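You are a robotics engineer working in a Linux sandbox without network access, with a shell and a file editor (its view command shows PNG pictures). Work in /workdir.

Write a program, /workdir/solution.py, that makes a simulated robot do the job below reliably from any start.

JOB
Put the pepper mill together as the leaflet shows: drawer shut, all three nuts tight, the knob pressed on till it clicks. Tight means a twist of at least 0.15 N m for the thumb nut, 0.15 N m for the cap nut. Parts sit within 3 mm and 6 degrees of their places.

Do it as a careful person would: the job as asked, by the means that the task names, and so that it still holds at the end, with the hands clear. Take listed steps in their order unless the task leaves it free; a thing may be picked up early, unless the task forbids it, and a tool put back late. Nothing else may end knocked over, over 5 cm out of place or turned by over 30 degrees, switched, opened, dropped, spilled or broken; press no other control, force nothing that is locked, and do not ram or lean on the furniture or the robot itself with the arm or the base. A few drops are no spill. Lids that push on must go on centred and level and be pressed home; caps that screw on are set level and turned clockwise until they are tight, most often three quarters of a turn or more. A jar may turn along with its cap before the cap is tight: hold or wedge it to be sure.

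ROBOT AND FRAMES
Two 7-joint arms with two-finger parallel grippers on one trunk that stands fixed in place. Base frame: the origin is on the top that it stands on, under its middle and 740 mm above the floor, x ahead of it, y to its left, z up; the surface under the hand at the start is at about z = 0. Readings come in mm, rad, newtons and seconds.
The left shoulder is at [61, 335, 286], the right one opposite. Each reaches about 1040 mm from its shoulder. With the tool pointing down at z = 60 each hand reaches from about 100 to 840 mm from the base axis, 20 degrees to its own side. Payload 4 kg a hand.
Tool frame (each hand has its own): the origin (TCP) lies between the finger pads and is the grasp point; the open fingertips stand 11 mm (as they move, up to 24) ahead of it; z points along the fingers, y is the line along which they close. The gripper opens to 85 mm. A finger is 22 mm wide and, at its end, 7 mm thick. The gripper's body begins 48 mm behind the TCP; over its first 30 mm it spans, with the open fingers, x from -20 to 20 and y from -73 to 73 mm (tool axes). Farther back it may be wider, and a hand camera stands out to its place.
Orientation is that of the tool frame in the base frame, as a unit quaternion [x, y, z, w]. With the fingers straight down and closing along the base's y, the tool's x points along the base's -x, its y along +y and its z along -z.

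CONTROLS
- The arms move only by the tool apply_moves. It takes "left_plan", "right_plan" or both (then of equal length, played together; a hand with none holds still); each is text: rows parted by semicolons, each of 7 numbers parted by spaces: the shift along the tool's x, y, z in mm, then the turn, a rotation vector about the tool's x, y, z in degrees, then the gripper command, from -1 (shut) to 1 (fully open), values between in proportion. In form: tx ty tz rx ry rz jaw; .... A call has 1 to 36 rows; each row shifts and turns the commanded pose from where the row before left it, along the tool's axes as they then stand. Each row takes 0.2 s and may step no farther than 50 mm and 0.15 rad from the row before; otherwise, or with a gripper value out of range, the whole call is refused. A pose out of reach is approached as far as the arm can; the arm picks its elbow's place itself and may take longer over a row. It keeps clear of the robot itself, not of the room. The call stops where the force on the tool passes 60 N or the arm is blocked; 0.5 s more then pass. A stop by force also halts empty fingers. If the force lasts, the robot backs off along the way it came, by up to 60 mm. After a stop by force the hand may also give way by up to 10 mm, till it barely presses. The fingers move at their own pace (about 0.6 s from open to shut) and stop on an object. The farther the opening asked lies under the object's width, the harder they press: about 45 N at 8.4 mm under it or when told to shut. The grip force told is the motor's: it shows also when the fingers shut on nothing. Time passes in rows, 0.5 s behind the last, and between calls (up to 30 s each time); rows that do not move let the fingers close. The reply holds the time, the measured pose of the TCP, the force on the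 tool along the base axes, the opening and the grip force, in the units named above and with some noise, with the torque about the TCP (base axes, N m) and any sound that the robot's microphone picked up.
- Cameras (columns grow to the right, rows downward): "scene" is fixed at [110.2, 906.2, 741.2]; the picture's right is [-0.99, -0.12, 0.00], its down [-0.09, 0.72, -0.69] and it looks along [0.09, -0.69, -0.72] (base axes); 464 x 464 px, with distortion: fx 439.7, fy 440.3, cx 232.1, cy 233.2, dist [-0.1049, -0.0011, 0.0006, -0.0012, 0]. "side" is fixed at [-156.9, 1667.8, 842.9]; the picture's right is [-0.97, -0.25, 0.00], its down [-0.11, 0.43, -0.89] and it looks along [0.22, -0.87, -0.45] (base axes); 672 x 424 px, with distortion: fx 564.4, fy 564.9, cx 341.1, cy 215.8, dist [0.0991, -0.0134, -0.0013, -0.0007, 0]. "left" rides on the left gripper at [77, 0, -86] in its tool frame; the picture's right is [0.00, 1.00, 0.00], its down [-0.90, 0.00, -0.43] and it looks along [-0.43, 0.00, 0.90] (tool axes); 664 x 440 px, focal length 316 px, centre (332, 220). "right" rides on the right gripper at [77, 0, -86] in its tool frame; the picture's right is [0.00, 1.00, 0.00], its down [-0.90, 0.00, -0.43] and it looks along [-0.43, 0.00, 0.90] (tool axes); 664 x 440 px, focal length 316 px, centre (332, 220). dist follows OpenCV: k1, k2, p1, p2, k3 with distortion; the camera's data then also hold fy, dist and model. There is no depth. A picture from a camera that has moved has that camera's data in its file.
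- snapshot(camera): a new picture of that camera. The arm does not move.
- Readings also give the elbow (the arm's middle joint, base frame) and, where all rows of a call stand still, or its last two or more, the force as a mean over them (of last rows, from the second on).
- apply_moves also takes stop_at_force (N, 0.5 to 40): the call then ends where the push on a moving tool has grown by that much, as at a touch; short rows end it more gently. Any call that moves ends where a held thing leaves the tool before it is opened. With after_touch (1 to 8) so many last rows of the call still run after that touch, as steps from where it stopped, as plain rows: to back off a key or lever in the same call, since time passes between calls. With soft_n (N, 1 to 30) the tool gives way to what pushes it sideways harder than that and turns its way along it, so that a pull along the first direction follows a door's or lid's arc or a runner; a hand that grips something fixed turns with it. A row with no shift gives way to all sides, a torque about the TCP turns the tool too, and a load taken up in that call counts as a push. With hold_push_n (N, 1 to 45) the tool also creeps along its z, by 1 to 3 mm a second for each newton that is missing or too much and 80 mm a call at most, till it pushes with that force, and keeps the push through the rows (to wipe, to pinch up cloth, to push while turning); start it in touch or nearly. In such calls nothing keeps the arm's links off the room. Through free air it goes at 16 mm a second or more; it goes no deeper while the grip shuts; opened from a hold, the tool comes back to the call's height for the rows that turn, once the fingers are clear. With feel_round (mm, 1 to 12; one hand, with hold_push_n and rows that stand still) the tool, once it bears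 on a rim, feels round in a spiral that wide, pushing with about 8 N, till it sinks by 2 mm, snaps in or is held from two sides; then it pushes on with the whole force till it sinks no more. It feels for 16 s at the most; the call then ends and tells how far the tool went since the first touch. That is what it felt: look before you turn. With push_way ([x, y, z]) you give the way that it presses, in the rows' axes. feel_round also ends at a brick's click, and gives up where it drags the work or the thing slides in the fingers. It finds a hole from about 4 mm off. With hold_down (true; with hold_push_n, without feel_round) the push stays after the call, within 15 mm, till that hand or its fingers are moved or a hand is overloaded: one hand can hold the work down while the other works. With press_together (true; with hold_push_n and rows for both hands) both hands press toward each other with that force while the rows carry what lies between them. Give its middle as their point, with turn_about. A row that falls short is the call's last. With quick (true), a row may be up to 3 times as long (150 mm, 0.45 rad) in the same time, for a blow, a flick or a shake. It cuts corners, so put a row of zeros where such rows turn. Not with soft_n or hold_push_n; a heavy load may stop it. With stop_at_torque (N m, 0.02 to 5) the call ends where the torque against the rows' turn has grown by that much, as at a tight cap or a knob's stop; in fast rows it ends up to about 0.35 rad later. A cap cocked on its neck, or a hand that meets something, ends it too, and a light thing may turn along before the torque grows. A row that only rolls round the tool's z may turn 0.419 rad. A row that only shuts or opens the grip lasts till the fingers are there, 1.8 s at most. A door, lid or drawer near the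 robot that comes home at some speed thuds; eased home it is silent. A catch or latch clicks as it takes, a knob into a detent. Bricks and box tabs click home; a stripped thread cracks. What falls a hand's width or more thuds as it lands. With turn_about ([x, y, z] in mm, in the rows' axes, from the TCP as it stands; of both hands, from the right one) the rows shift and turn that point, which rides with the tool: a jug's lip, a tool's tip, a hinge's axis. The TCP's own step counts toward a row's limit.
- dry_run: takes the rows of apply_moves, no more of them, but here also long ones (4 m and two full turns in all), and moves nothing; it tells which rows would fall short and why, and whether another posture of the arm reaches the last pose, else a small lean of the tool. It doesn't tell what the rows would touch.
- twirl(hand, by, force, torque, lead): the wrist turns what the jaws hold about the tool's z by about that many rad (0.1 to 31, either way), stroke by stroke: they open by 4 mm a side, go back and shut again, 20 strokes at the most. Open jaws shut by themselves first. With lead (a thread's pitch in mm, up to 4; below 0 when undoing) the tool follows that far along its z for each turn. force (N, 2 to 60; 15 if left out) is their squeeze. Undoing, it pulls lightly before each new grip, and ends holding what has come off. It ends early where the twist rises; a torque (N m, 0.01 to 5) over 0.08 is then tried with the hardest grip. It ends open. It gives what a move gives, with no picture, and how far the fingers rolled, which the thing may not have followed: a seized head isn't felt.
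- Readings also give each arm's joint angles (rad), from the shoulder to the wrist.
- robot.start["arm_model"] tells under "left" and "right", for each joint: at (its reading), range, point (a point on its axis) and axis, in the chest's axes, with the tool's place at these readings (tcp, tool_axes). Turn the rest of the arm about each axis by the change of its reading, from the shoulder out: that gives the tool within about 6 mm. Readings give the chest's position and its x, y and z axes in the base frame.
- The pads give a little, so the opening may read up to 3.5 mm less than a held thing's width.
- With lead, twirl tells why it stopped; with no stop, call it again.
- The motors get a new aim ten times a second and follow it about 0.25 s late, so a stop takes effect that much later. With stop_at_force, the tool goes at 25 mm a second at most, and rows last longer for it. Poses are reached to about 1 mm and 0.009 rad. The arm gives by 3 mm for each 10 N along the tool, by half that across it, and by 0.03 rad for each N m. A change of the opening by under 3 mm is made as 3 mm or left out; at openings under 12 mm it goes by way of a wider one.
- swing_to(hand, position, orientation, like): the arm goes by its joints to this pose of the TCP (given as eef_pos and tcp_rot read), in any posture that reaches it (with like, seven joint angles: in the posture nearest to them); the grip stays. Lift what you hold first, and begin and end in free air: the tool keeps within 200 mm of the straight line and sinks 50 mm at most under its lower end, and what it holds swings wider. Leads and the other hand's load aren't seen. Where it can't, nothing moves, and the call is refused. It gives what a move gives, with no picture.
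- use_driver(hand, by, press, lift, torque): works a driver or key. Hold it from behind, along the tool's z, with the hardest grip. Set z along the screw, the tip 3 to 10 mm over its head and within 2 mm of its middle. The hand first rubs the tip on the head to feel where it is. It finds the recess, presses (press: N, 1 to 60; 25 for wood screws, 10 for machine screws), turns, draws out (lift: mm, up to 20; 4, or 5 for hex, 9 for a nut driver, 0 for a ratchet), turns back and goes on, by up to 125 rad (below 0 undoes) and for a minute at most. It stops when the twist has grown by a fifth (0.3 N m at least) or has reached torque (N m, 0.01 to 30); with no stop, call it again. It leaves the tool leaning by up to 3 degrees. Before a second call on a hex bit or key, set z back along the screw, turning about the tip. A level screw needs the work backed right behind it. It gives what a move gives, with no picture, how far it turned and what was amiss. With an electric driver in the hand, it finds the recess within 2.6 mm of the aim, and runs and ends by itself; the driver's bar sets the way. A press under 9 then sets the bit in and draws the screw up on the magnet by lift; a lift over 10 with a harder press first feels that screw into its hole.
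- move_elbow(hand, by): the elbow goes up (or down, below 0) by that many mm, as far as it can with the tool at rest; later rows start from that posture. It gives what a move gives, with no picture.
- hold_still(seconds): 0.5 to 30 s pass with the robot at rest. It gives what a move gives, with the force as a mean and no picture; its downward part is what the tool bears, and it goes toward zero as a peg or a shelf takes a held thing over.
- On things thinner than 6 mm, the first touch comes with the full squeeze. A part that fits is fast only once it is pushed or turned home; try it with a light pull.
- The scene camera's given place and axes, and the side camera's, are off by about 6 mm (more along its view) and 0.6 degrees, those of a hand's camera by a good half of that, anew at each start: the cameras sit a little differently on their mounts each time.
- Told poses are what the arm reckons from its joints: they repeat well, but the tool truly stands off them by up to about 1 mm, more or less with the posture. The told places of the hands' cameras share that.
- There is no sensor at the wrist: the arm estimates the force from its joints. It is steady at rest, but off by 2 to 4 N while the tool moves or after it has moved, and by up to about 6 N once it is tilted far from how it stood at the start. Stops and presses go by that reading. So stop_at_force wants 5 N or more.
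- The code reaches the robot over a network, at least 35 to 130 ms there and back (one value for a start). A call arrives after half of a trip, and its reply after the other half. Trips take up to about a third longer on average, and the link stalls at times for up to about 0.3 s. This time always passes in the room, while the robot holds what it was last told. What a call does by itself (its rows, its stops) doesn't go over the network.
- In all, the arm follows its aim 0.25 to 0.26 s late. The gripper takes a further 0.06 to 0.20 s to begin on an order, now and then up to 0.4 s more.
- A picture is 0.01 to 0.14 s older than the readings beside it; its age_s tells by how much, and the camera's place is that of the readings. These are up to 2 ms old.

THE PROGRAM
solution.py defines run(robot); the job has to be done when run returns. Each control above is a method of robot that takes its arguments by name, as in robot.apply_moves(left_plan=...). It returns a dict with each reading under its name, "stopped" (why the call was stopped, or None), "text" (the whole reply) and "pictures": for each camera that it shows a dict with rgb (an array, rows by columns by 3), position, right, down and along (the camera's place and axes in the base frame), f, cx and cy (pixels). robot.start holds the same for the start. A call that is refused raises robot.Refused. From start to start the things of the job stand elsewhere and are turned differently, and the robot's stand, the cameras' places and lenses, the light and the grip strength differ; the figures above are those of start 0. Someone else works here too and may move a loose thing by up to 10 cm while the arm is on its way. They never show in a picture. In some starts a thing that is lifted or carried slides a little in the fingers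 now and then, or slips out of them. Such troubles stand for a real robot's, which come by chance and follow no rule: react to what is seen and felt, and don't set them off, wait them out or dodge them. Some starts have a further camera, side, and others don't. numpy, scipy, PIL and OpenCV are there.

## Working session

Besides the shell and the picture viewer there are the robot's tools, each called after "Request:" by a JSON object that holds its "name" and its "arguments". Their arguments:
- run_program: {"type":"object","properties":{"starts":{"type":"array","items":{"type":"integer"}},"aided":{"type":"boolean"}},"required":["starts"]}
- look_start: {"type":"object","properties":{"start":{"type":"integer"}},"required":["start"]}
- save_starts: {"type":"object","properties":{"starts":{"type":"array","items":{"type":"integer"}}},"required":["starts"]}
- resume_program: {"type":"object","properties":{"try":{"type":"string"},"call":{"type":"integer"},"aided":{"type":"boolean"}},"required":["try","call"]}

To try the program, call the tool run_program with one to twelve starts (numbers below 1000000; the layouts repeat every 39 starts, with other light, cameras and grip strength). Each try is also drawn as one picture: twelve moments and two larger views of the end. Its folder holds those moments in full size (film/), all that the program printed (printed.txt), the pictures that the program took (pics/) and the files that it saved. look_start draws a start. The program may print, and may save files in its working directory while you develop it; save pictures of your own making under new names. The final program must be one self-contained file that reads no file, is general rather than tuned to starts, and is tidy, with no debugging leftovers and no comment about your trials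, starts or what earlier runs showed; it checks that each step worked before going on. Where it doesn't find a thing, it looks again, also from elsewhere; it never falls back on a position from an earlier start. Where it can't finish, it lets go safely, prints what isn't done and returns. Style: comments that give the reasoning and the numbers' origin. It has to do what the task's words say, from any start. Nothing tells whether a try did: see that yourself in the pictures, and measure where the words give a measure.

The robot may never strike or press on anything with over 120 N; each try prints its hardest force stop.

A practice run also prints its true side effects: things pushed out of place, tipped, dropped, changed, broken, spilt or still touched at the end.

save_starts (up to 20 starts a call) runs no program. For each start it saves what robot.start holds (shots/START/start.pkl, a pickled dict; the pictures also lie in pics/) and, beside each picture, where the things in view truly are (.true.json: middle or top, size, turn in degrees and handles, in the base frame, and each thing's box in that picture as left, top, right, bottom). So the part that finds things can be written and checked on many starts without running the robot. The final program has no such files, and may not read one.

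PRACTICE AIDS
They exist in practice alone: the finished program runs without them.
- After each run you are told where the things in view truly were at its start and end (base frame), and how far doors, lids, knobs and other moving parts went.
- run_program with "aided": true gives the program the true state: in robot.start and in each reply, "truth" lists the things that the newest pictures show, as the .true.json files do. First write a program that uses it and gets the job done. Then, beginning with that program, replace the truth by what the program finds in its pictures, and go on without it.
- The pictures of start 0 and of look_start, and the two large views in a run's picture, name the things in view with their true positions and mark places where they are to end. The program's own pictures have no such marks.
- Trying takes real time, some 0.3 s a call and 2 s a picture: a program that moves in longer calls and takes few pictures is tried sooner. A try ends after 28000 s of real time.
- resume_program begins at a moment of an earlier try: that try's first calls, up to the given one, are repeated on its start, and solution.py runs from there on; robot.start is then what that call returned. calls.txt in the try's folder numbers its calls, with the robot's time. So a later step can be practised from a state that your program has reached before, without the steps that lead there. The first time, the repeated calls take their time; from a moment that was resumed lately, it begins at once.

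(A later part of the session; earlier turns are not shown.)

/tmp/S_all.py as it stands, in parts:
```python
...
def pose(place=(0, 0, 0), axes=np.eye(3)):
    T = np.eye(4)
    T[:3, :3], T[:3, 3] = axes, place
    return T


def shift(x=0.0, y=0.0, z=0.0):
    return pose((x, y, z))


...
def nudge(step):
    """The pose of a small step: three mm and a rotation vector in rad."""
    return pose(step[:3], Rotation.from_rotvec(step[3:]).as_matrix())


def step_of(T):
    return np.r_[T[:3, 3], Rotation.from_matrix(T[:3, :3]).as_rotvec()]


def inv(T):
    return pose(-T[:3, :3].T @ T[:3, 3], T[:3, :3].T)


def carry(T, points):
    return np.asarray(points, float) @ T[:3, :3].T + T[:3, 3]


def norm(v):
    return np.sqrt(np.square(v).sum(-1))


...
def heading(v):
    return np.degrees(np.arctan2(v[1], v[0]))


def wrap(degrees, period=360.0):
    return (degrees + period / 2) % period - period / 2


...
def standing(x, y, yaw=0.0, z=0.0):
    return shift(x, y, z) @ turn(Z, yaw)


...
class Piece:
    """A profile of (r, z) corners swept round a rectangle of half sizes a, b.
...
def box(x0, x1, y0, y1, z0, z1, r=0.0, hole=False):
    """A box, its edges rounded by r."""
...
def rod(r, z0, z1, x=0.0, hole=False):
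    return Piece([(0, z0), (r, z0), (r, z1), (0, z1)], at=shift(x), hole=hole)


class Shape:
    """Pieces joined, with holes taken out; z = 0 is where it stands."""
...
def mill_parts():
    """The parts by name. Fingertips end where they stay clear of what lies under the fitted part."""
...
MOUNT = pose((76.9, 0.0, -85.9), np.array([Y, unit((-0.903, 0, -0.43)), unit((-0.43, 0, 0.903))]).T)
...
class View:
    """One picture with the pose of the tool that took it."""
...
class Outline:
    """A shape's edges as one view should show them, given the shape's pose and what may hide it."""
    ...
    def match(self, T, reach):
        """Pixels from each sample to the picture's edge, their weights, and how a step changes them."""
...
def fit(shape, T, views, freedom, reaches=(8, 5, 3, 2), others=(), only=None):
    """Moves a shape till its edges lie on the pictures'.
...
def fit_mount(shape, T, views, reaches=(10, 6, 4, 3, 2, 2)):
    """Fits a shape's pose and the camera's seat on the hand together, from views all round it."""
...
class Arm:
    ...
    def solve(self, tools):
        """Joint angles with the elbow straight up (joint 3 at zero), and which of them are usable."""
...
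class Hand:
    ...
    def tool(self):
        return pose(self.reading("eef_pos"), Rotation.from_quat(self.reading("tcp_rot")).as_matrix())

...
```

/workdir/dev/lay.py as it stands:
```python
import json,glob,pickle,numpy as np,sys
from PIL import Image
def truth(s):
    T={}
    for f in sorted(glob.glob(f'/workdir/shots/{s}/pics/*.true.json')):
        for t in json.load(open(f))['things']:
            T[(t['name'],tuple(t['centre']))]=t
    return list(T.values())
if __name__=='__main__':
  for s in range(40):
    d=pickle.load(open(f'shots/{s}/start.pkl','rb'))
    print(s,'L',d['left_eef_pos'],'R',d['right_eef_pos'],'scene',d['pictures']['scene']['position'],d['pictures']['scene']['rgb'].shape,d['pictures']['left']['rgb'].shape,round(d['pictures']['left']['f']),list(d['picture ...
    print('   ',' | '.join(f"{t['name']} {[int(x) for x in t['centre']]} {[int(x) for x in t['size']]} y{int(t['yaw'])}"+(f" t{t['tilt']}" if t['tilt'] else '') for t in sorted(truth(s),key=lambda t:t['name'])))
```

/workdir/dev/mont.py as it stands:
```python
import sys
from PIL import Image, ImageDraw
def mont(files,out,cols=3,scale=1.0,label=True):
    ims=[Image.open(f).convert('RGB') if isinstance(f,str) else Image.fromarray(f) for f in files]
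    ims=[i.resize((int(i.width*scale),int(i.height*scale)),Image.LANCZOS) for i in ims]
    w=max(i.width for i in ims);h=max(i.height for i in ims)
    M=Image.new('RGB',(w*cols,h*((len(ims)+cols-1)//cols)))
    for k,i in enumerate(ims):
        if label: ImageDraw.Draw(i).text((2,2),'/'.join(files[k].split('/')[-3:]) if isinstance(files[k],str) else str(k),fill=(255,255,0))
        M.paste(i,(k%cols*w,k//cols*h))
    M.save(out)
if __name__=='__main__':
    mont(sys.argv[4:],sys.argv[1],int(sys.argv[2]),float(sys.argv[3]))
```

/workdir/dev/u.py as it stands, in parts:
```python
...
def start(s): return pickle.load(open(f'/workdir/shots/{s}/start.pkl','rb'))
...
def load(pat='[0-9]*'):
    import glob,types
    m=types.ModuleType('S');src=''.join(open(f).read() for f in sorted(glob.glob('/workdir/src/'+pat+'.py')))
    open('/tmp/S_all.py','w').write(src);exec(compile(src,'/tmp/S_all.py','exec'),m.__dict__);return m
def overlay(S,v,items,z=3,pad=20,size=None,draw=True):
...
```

```bash
cd /workdir/dev && cat >> u.py <<'EOF'
def views(S,run,nums=None,mounts=None):
    import glob
    out=[]
    for f in sorted(glob.glob(f'/workdir/runs/{run}/v/*.pkl')):
        if nums is not None and int(f[-8:-4]) not in nums: continue
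        P=pickle.load(open(f,'rb'));v=S.View(P,P['hand'],P['opening'],mounts or P['mounts']);v.P=P;v.n=P['n'];out.append(v)
    return out
def six(T):
    from scipy.spatial.transform import Rotation
    return np.r_[T[:3,3],np.degrees(Rotation.from_matrix(T[:3,:3]).as_euler('xyz'))]
EOF
cat > dims2.py <<'EOF'
from u import *
from scipy.spatial import cKDTree
def fitdims(S,make,d,free,groups,reaches=(5,3,2,2,1.5,1.5),freedom=(5,5,.5,.1,.1,5),mount=False,others=None):
    nf=len(free);first=[g[0].copy() for g in groups]
    for reach in reaches:
        sh=make(**d);shs=[make(**{**d,k:d[k]+.1}) for k in free];M=[];W=[];J=[]
        f=lambda p,a:np.c_[p,3*np.abs(a)];trees=[cKDTree(f(s2.samples[:,0],s2.samples[:,1])) for s2 in shs]
        for gi,g in enumerate(groups):
            for v in g[1]:
                o=S.Outline(sh,g[0],v,g[2] if len(g)>2 else ())
                if len(o.points)<5: continue
                m,w,sl,sm=o.match(g[0],reach);cols=[]
                for s2,t in zip(shs,trees):
                    dp=s2.samples[t.query(f(o.points,o.along))[1],0]-o.points;dp-=o.along*(dp*o.along).sum(1)[:,None];dp[S.norm(dp)>.3]=0
                    cols.append((dp*sl[:,:3]).sum(1)/.1)
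                P=np.zeros((len(m),12*len(groups)));P[:,12*gi:12*gi+6]=sl;P[:,12*gi+6:12*gi+12]=sm*mount
                M.append(m);W.append(w);J.append(np.c_[np.array(cols).T,P])
        M,W,J=map(np.concatenate,(M,W,J));st=np.zeros(J.shape[1]);fr=np.array(freedom)
        s1=np.r_[1/np.r_[fr[:3],np.radians(fr[3:])]**2,1/np.square([4,4,4,.007,.007,.007])]
        stiff=np.r_[np.ones(nf),np.tile(s1*10,len(groups))]
        gone=np.concatenate([np.zeros(nf)]+[np.r_[S.step_of(S.inv(a)@g[0]),mount*S.step_of(S.inv(S.MOUNT)@g[1][0].mounts[g[1][0].hand])] for a,g in zip(first,groups)])
        for sc_ in(reach,reach/2,reach/4):
            w=W/(1+((M-J@st)/sc_)**2);st=np.linalg.solve(J.T*w@J+np.diag(stiff),J.T@(w*M)-stiff*gone)
        for k,x in zip(free,st): d[k]+=x
        for gi,g in enumerate(groups):
            x=st[nf+12*gi:][:12];g[0]=g[0]@S.nudge(x[:6]);v=g[1][0]
            if mount: v.mounts[v.hand]=v.mounts[v.hand]@S.nudge(x[6:])
    print({k:round(float(x),2) for k,x in d.items()},'share',np.mean(W*(abs(M)<1)).round(3),'mad',np.median(abs(M[W>.5])).round(3))
    return make(**d)
EOF
cat > d5.py <<'EOF'
from dims2 import *
S=load()
def make(b,bh,br,w,wi,t,t0,t1,tr,so,si,sd,px,pr,fr,fh,pt,li,lz):
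    posts=[S.Piece([(0,t1),(fr,t1),(fr,fh),(pr,fh),(pr,pt-1),(pr-.9,pt),(0,pt)],at=S.shift(x)) for x in(-px,px)]
    seat=S.Piece([(0,t0),(li,t0),(li,lz),(si,lz),(si,sd),(0,sd)],hole=True)
    return S.Shape([S.box(-b,b,-b,b,0,bh,br),S.box(-w,-wi,-w,w,bh,t0),S.box(wi,w,-w,w,bh,t0),S.box(-44,44,wi,w,bh,t0),S.box(-t,t,-t,t,t0,t1,tr),S.rod(so,t1-3,sd),seat]+posts,2.5)
d=dict(b=62,bh=8,br=2,w=55,wi=43,t=59,t0=50.3,t1=68,tr=0,so=23.7,si=20.4,sd=69.5,px=46,pr=2.9,fr=7,fh=71.5,pt=121,li=16,lz=58)
G=[]
for s in(25,14,18):
    V=views(S,f'006_start{s}',range(60));m=V[8].mounts;T=V[8].P['parts']['case'][0];T=S.standing(*T[:2,3],S.heading(T[:3,0]))
    for v in V: v.mounts=m
    G+=[[T,V[:4]],[T,V[4:8]]]
sh=fitdims(S,make,d,[k for k in d if k not in('br','tr','b')],G,mount=True)
for g in G: print(six(g[0]),six(S.inv(S.MOUNT)@g[1][0].mounts[g[1][0].hand]))
mont([overlay(S,G[3][1][1],[(sh,G[3][0])],size=700,draw=False),overlay(S,G[3][1][1],[(sh,G[3][0])],size=700)],'../pics/a.png',2,1)
EOF
python3 d5.py
```

```text
{'b': 62.0, 'bh': 8.1, 'br': 2.0, 'w': 55.0, 'wi': 43.0, 't': 59.04, 't0': 48.06, 't1': 68.11, 'tr': 0.0, 'so': 23.64, 'si': 20.73, 'sd': 66.8, 'px': 46.2, 'pr': 2.89, 'fr': 7.01, 'fh': 71.31, 'pt': 119.03, 'li': 16.91, 'lz': 56.56} share 0.928 mad 0.208
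[222.09 -45.6    0.01  -0.01  -0.02 -92.04] [ 0.32 -2.41  0.09  0.05 -0.12 -0.06]
[221.6  -45.91  -0.    -0.03   0.02 -92.25] [-0.99  0.17 -0.43 -0.15 -0.27 -0.11]
[225.15 -91.26   0.02   0.02  -0.01  81.45] [-1.38  0.27  1.41 -0.05 -0.26 -0.11]
[225.64 -91.19   0.08   0.02  -0.    81.69] [ 0.88  0.93  5.89 -0.12 -0.07 -0.05]
[330.75 198.37  -0.03  -0.03   0.   -94.  ] [ 3.47 -0.   -1.8   0.25  0.3   0.08]
[330.82 196.62  -0.04  -0.02  -0.03 -93.45] [ 1.29  0.23 -2.69 -0.25 -0.27 -0.14]
```

View /workdir/pics/a.png

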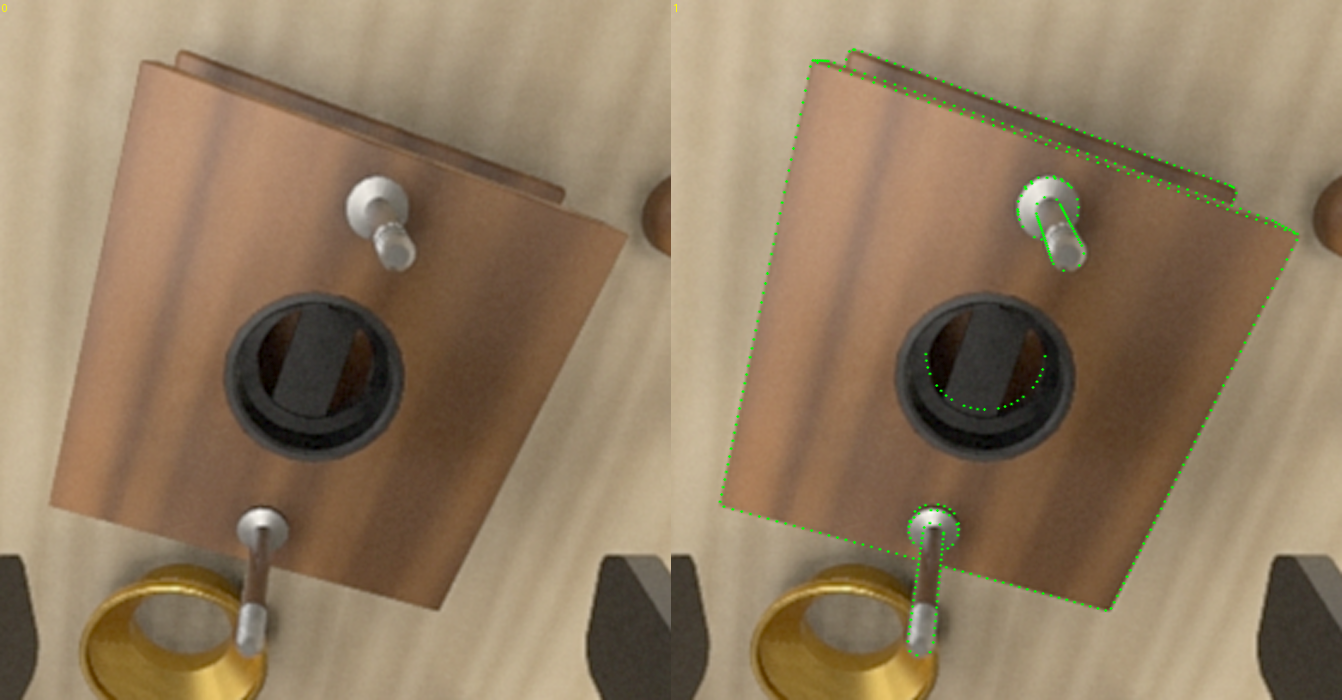

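```bash
cd /workdir/dev && sed -i 's/S.rod(so,t1-3,sd),seat\]/S.Piece([(si,t1),(so,t1),(so,sd),(si+.3,sd)]),seat]/; s/(si,lz),(si,sd),(0,sd)\]/(si,lz),(si,t1),(0,t1)]/; s/sd=69.5/sd=70/; s/if k not in(.br.,.tr.,.b.)/if k not in("br","tr","b","t0")/' d5.py && sed -i '$d' d5.py && cat >> d5.py <<'EOF'
ring=S.Shape([S.Piece([(d['si'],68),(d['so'],68),(d['so'],d['sd']),(d['si']+.3,d['sd'])])],3)
V=views(S,'006_start18',range(40,75))
mont([overlay(S,G[3][1][1],[(ring,G[3][0])],size=420,draw=k) for k in (0,1)]+[overlay(S,v,[(ring,v.P['parts']['case'][0])],size=420,draw=0) for v in V if np.hypot(*(v.tool[:2,3]-[331,197]))<20][:4],'../pics/a.png',3,1)
EOF
python3 d5.py
```

```text
{'b': 62.0, 'bh': 8.14, 'br': 2.0, 'w': 55.0, 'wi': 43.0, 't': 59.09, 't0': 50.3, 't1': 67.91, 'tr': 0.0, 'so': 23.64, 'si': 20.3, 'sd': 68.19, 'px': 46.15, 'pr': 2.89, 'fr': 7.01, 'fh': 71.37, 'pt': 119.32, 'li': 15.94, 'lz': 56.98} share 0.907 mad 0.239
[222.08 -45.59   0.01  -0.01  -0.02 -92.03] [ 0.36 -2.31  0.12  0.07 -0.12 -0.06]
[221.58 -45.9   -0.01  -0.03   0.01 -92.23] [-0.95  0.63 -0.33 -0.05 -0.29 -0.12]
[225.12 -91.25   0.02   0.02  -0.01  81.44] [-1.39  0.4   1.44 -0.01 -0.26 -0.1 ]
[225.61 -91.19   0.08   0.02  -0.    81.69] [ 0.81  0.97  5.92 -0.1  -0.06 -0.04]
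[330.73 198.36  -0.03  -0.04   0.   -94.03] [ 3.4   0.39 -1.77  0.33  0.3   0.09]
[330.8  196.61  -0.04  -0.02  -0.03 -93.46] [ 1.27  0.58 -2.64 -0.17 -0.27 -0.14]
```

View /workdir/pics/a.png

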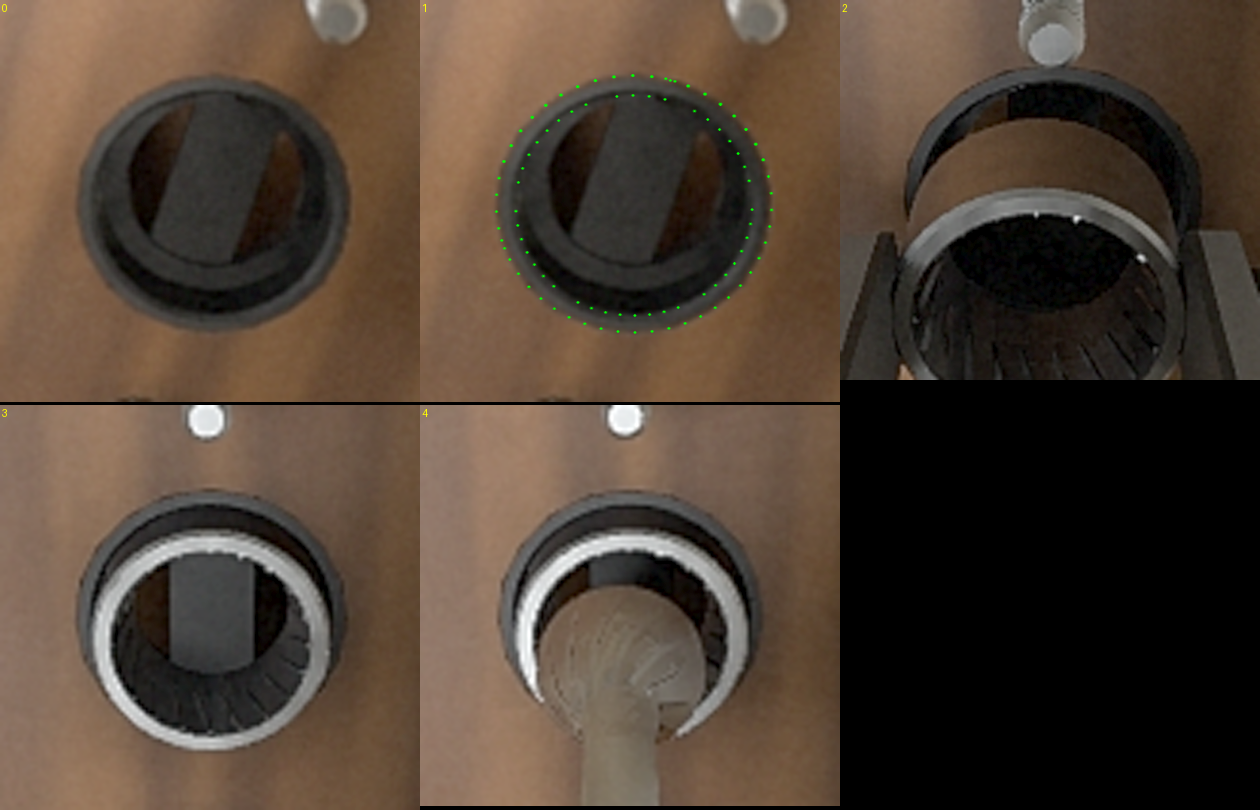

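```bash
cd /workdir/dev && cat > d6.py <<'EOF'
from u import *
S=load();parts=S.mill_parts();ims=[]
for s in (25,18):
    V=views(S,f'006_start{s}',range(100,300));seen=set()
    for v in V:
        for h,(n,held) in v.P['loads'].items():
            if n in('spacer','thumb nut 2','crank') and n not in seen:
                seen.add(n);sh=parts[n].shape
                T,sc=S.fit(sh,v.tool@held,[v],(2,2,.2,.3,.3,.3),(5,3,2))
                print(s,n,six(held),six(S.inv(v.tool)@T),'reading tool vs pic',six(S.inv(v.tool)@S.pose(v.P['state'][h+'_eef_pos'],S.Rotation.from_quat(v.P['state'][h+'_tcp_rot']).as_matrix())))
                if n!='crank': ims+=[overlay(S,v,[(sh,v.tool@held)],size=330,pad=12),overlay(S,v,[(sh,T)],size=330,pad=12)]
mont(ims,'../pics/a.png',4,1)
EOF
python3 d6.py
```

```text
25 thumb nut 2 [   0.12    0.05   28.4  -180.      0.      0.  ] [   1.27   -0.11   28.45 -179.99    0.02   -0.  ] reading tool vs pic [ 0.92  0.42  0.04  0.05 -0.04  0.02]
25 spacer [  0.32   0.11  29.5  179.72   0.23  -0.  ] [  1.74  -0.09  29.51 179.67   0.21  -0.  ] reading tool vs pic [ 0.79  0.47  0.27  0.07 -0.06 -0.04]
25 crank [   0.21   -0.18   25.9  -180.     -0.     -0.05] [  0.31  -0.23  26.46 179.89  -0.14  -0.05] reading tool vs pic [-0.54 -0.18  0.62 -0.08  0.15 -0.01]
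18 thumb nut 2 [ -0.22   0.24  28.   179.83   0.19  -0.  ] [  1.1   -0.26  28.03 179.85   0.19  -0.  ] reading tool vs pic [0.4  0.91 0.46 0.01 0.18 0.2 ]
18 spacer [  1.03  -0.35  29.8  179.69   0.28  -0.  ] [  2.2   -0.16  29.78 179.73   0.33  -0.  ] reading tool vs pic [ 0.18 -0.89  0.06  0.04 -0.12  0.11]
18 crank [  -0.32   -0.09   26.3  -179.96    0.23  179.92] [   0.96   -0.24   26.49 -179.97   -0.38 -179.71] reading tool vs pic [ 0.64  0.78  0.4  -0.07  0.07  0.21]
```

View /workdir/pics/a.png

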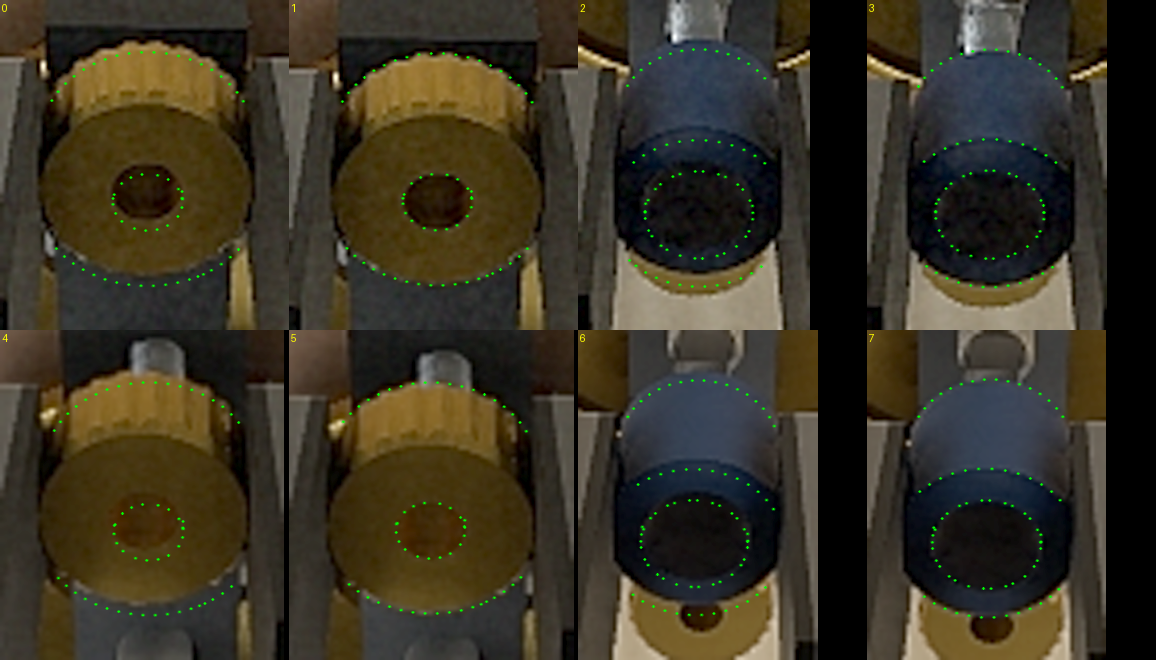

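```bash
cd /workdir/dev && cat > d7.py <<'EOF'
from u import *
S=load();parts=S.mill_parts()
for s in (25,18):
    for v in views(S,f'006_start{s}'):
        h=v.hand;R=S.pose(v.P['state'][h+'_eef_pos'],S.Rotation.from_quat(v.P['state'][h+'_tcp_rot']).as_matrix())
        if h=='right' and v.n<150: print(s,v.n,h[0],R[:3,3].round(),round(S.heading(R[:3,0])),'pic-read world',v.tool[:3,3]-R[:3,3],six(v.tool@S.inv(R))[3:])
for s in (25,14,18):
    V=views(S,f'006_start{s}',range(40))
    for W in (V[:4],V[4:8]):
      for mode in (0,1):
        m={h:S.MOUNT.copy() for h in S.HANDS}
        for v in W:
            v.mounts=m;h=v.hand
            if mode: v.tool=S.pose(v.P['state'][h+'_eef_pos'],S.Rotation.from_quat(v.P['state'][h+'_tcp_rot']).as_matrix())
        T,sc=S.fit_mount(parts['case'].shape,V[0].P['parts']['case'][0],W)
        print(s,h,mode,six(T),six(S.inv(S.MOUNT)@m[h]),np.round(sc,2))
EOF
python3 d7.py
```

```text
25 22 r [222. -45. 220.] -165 pic-read world [-0.17 -0.62  0.49] [ 0.07 -0.13  0.07]
25 26 r [222. -46. 170.] 105 pic-read world [-0.03 -0.62  0.11] [0.04 0.03 0.07]
25 30 r [222. -46. 220.] 15 pic-read world [-0.48 -0.9   0.12] [ 0.12 -0.05  0.02]
25 34 r [222. -45. 170.] -75 pic-read world [-0.36 -0.65  0.32] [ 0.09 -0.07  0.12]
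25 38 r [ 453. -404.   81.] -19 pic-read world [-0.16 -0.84  0.17] [0.1  0.06 0.09]
25 48 r [222. -46. 111.] 88 pic-read world [-0.29 -1.01  0.31] [ 0.04 -0.09  0.08]
25 57 r [217. -46. 176.] 88 pic-read world [-0.15 -1.04  0.14] [-0.03 -0.09  0.07]
25 60 r [ 339. -117.  142.] 91 pic-read world [-0.36 -0.83  0.28] [ 0.07 -0.04 -0.03]
25 70 r [221. -46. 184.] 88 pic-read world [-0.34 -0.89  0.16] [ 0.03 -0.08  0.03]
25 77 r [217. -52. 188.] 87 pic-read world [-0.43 -1.02  0.04] [ 0.03  0.03 -0.02]
25 80 r [ 326. -320.   81.] 0 pic-read world [-0.11 -0.72  0.12] [ 0.07 -0.06  0.05]
25 88 r [217. -51. 122.] 87 pic-read world [-0.35 -0.68  0.15] [ 0.04 -0.06  0.03]
25 97 r [218. -57. 175.] 86 pic-read world [-0.48 -0.61 -0.01] [-0.02 -0.05 -0.04]
25 126 r [ 464. -118.   73.] 36 pic-read world [-0.18 -0.93  0.1 ] [ 0.11 -0.06  0.01]
25 136 r [ 215. -102.  160.] 86 pic-read world [-0.35 -0.71  0.39] [ 0.03 -0.06 -0.03]
25 141 r [ 214. -101.  144.] 86 pic-read world [-0.28 -1.    0.28] [-0.   -0.02 -0.02]
25 144 r [ 214. -103.  142.] -90 pic-read world [-0.53 -0.49  0.49] [ 0.22 -0.03  0.01]
25 146 r [ 214. -103.  140.] -160 pic-read world [-0.35 -0.82  0.44] [-0.   -0.04  0.07]
25 148 r [ 213. -103.  138.] -94 pic-read world [-0.39 -0.56  0.47] [ 0.18 -0.09  0.01]
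18 25 r [330. 198. 220.] -162 pic-read world [-0.97 -0.28  0.24] [-0.16  0.07  0.16]
18 29 r [331. 198. 170.] 108 pic-read world [-1.01 -0.19  0.37] [-0.21  0.11  0.14]
18 33 r [331. 198. 220.] 18 pic-read world [-1.25 -0.49  0.5 ] [-0.08  0.08  0.06]
18 37 r [331. 198. 170.] -72 pic-read world [-1.17 -0.47  0.25] [-0.13  0.05  0.05]
18 41 r [137. 144.  80.] 78 pic-read world [-0.83 -0.39  0.37] [-0.04  0.15  0.11]
18 49 r [330. 196. 113.] 87 pic-read world [-0.97 -0.39  0.5 ] [-0.18  0.07  0.19]
18 56 r [331. 196. 176.] 87 pic-read world [-0.64 -0.66  0.22] [-0.12 -0.05  0.07]
18 59 r [411. -20. 142.] 74 pic-read world [-1.05 -0.65  0.37] [-0.19  0.15  0.09]
18 69 r [331. 196. 185.] 86 pic-read world [-0.87 -0.54  0.61] [-0.08  0.02  0.19]
18 76 r [332. 195. 188.] 87 pic-read world [-0.35 -0.35  0.51] [-0.21  0.07  0.17]
18 79 r [306. -46.  81.] 52 pic-read world [-0.84 -0.72  0.59] [-0.16  0.03  0.12]
18 87 r [331. 196. 123.] 87 pic-read world [-0.95 -0.81  0.37] [-0.17  0.02  0.22]
18 94 r [331. 197. 175.] 87 pic-read world [-0.97 -0.47  0.17] [-0.23  0.    0.19]
18 126 r [189. 332.  74.] 100 pic-read world [-0.78 -0.83  0.29] [-0.18  0.09  0.14]
18 136 r [327. 151. 159.] 86 pic-read world [-0.79 -0.81  0.65] [-0.15  0.15  0.14]
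18 141 r [328. 150. 144.] 87 pic-read world [-1.01 -0.49  0.14] [-0.16 -0.01  0.17]
18 144 r [328. 150. 142.] -89 pic-read world [-1.22 -0.31  0.22] [-0.07  0.06  0.1 ]
18 146 r [328. 149. 140.] -130 pic-read world [-0.83 -0.43  0.09] [-0.09  0.08  0.17]
18 148 r [328. 149. 137.] -48 pic-read world [-1.09 -0.46  0.09] [-0.06  0.09  0.09]
25 left 0 [222.04 -45.62  -0.    -0.04  -0.04 -92.  ] [ 0.41 -2.12  0.39  0.13 -0.13 -0.09] [0.87 0.89 0.93 0.92]
25 left 1 [222.35 -45.56   0.    -0.13  -0.07 -92.36] [-0.01 -1.31  0.13  0.26 -0.04  0.23] [0.88 0.89 0.9  0.92]
25 right 0 [221.51 -45.88   0.    -0.08   0.04 -92.26] [-0.76  0.75 -0.07 -0.   -0.34 -0.12] [0.94 0.93 0.95 0.95]
25 right 1 [221.59 -45.44   0.    -0.1   -0.01 -92.31] [-0.63  0.32 -0.27 -0.16 -0.36 -0.16] [0.93 0.92 0.95 0.94]
14 left 0 [225.06 -91.23   0.     0.07  -0.03  81.46] [-1.21  0.6   1.72  0.05 -0.29 -0.13] [0.85 0.87 0.87 0.9 ]
14 left 1 [224.49 -90.34   0.     0.05  -0.06  81.56] [-0.99  0.51  1.39 -0.03 -0.31 -0.17] [0.85 0.87 0.85 0.9 ]
14 right 0 [225.55 -91.17   0.     0.07  -0.01  81.65] [ 0.82  1.26  6.24 -0.01 -0.07 -0.  ] [0.88 0.86 0.86 0.91]
14 right 1 [224.52 -90.7    0.     0.1   -0.01  81.74] [ 1.12  1.94  6.08  0.08 -0.13 -0.06] [0.88 0.87 0.87 0.91]
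18 left 0 [330.59 198.37  -0.    -0.16   0.01 -94.01] [ 3.34  0.79 -1.54  0.44  0.32  0.07] [0.94 0.92 0.95 0.93]
18 left 1 [331.59 198.67  -0.    -0.11   0.07 -93.95] [ 4.26  1.   -1.67  0.42  0.16 -0.13] [0.95 0.93 0.94 0.94]
18 right 0 [330.72 196.57   0.    -0.06  -0.08 -93.55] [ 1.48  0.74 -2.38 -0.12 -0.33 -0.07] [0.92 0.93 0.92 0.95]
18 right 1 [332.04 197.36  -0.    -0.02   0.   -93.58] [ 1.61  0.55 -2.71 -0.21 -0.36 -0.14] [0.92 0.93 0.93 0.95]
```

```bash
cd /workdir/dev
cat > d8.py <<'EOF'
from u import *
S=load()
for s in range(39):
    st=start(s);tr=truth(s)
    t=[t for t in (tr.values() if isinstance(tr,dict) else tr) if t['name']=='leaflet']
    if not t: print(s,'noleaf');continue
    t=t[0];Lf=S.standing(*t['centre'][:2],t['yaw']+90)@S.shift(-96.5);o='%2d n%4d'%(s,S.wrap(t['yaw']+90))
    p=S.carry(S.inv(Lf),(0,0,0));o+=' org(%d,%d)'%(218-p[0],p[1])
    for h,y in(('left',335),('right',-335)):
        e=np.array(st[h+'_eef_pos']);sh=np.array(st['arm_model'][h]['point'][0])+st['chest position']
        o+=' | sh%d hand%d a%d r%d z%d'%(218-S.carry(S.inv(Lf),sh)[0],218-S.carry(S.inv(Lf),e)[0],S.heading(e-sh),np.hypot(*(e-sh)[:2]),e[2])+' q3 %.1f'%st[h+'_joint angles'][2]
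    print(o)
EOF
python3 d8.py
```

```text
 0 n  -4 org(671,-236) | sh634 hand290 a21 r380 z289 q3 0.6 | sh588 hand305 a51 r500 z329 q3 0.0
 1 n  -1 org(668,-30) | sh613 hand155 a2 r459 z313 q3 0.9 | sh602 hand293 a42 r421 z287 q3 -0.2
 2 n  -2 org(691,107) | sh643 hand267 a-24 r406 z272 q3 -0.8 | sh620 hand210 a8 r417 z351 q3 -1.3
 3 n   2 org(629,229) | sh558 hand171 a-40 r528 z379 q3 0.0 | sh581 hand257 a-26 r366 z374 q3 0.6
 4 n  43 org(478,325) | sh209 hand113 a-35 r489 z380 q3 -0.3 | sh659 hand373 a1 r380 z293 q3 -1.6
 5 n  -3 org(745,45) | sh703 hand383 a-39 r395 z359 q3 -0.3 | sh668 hand204 a-8 r466 z279 q3 1.1
 6 n  -2 org(743,-68) | sh695 hand336 a2 r359 z343 q3 1.3 | sh671 hand295 a28 r437 z276 q3 -0.6
 7 n  -1 org(687,187) | sh633 hand228 a-41 r530 z365 q3 -0.2 | sh622 hand291 a-23 r358 z299 q3 0.8
 8 n -46 org(536,-396) | sh732 hand564 a22 r447 z298 q3 0.7 | sh257 hand274 a46 r455 z270 q3 -0.0
 9 n  -3 org(734,204) | sh691 hand296 a-28 r438 z289 q3 -0.6 | sh656 hand227 a13 r448 z298 q3 -1.1
10 n  -1 org(646,21) | sh592 hand243 a-18 r367 z360 q3 -0.6 | sh581 hand279 a38 r391 z341 q3 -0.3
11 n   0 org(752,77) | sh692 hand293 a-38 r507 z373 q3 0.0 | sh692 hand351 a-23 r373 z285 q3 0.8
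12 n  45 org(475,327) | sh199 hand159 a-40 r526 z378 q3 0.0 | sh666 hand405 a-6 r418 z298 q3 1.4
13 n -45 org(530,-340) | sh721 hand474 a2 r362 z329 q3 1.3 | sh254 hand246 a44 r438 z304 q3 -0.1
14 n  -1 org(683,89) | sh629 hand227 a-35 r486 z380 q3 -0.2 | sh617 hand251 a-1 r366 z297 q3 -1.6
15 n   2 org(688,301) | sh616 hand146 a-28 r546 z281 q3 -0.7 | sh639 hand198 a-10 r450 z315 q3 1.0
16 n  46 org(489,263) | sh210 hand236 a-46 r570 z302 q3 0.0 | sh685 hand606 a-34 r477 z283 q3 0.4
17 n  -1 org(634,162) | sh580 hand184 a-32 r462 z279 q3 -0.4 | sh568 hand247 a12 r330 z363 q3 1.3
18 n   2 org(725,-71) | sh653 hand302 a4 r351 z318 q3 1.2 | sh676 hand351 a43 r433 z344 q3 -0.0
19 n -46 org(422,-363) | sh618 hand503 a25 r368 z368 q3 0.8 | sh143 hand213 a51 r503 z277 q3 0.0
20 n   5 org(675,159) | sh587 hand302 a-39 r397 z353 q3 -0.3 | sh644 hand203 a-15 r471 z277 q3 1.0
21 n   0 org(690,144) | sh630 hand246 a-28 r437 z276 q3 -0.7 | sh630 hand288 a17 r358 z373 q3 -1.4
22 n   0 org(673,200) | sh613 hand214 a-40 r527 z375 q3 -0.2 | sh613 hand221 a-15 r405 z365 q3 0.9
23 n  -2 org(748,37) | sh699 hand313 a-2 r386 z275 q3 -1.3 | sh676 hand374 a41 r416 z342 q3 -0.2
24 n  -1 org(698,61) | sh644 hand291 a-19 r371 z287 q3 -0.6 | sh633 hand266 a24 r404 z331 q3 -0.7
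25 n   3 org(732,218) | sh655 hand292 a-25 r412 z314 q3 -0.6 | sh690 hand320 a22 r392 z320 q3 -1.0
26 n  44 org(501,322) | sh229 hand204 a-43 r547 z379 q3 -0.0 | sh688 hand596 a-34 r476 z307 q3 0.5
27 n -45 org(477,-371) | sh668 hand581 a34 r482 z300 q3 0.5 | sh201 hand225 a47 r471 z379 q3 0.0
28 n   4 org(657,56) | sh575 hand232 a-19 r373 z346 q3 -0.5 | sh621 hand174 a14 r454 z305 q3 -1.0
29 n   0 org(735,-86) | sh675 hand276 a-38 r510 z380 q3 -0.1 | sh675 hand360 a11 r321 z332 q3 1.3
30 n  47 org(521,306) | sh238 hand164 a-34 r477 z380 q3 -0.1 | sh721 hand500 a6 r291 z370 q3 1.1
31 n  -2 org(616,248) | sh568 hand157 a-39 r516 z380 q3 -0.1 | sh545 hand93 a-5 r452 z317 q3 1.1
32 n  -2 org(741,152) | sh692 hand287 a-34 r478 z379 q3 -0.1 | sh669 hand271 a5 r401 z283 q3 -1.4
33 n  -1 org(729,-50) | sh675 hand293 a-26 r424 z350 q3 -0.5 | sh664 hand318 a18 r366 z347 q3 -1.3
34 n  -2 org(676,54) | sh628 hand138 a-29 r551 z316 q3 -0.4 | sh605 hand199 a7 r410 z271 q3 -1.4
35 n   4 org(738,4) | sh655 hand369 a-37 r380 z349 q3 -0.4 | sh701 hand323 a23 r402 z332 q3 -0.7
36 n -46 org(526,-362) | sh722 hand572 a20 r383 z320 q3 0.8 | sh247 hand288 a48 r479 z292 q3 -0.0
37 n   3 org(682,108) | sh605 hand237 a-26 r423 z309 q3 -0.7 | sh640 hand273 a21 r386 z375 q3 -0.9
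38 n   1 org(744,108) | sh678 hand300 a-27 r432 z338 q3 -0.5 | sh690 hand251 a14 r450 z309 q3 -1.1
```

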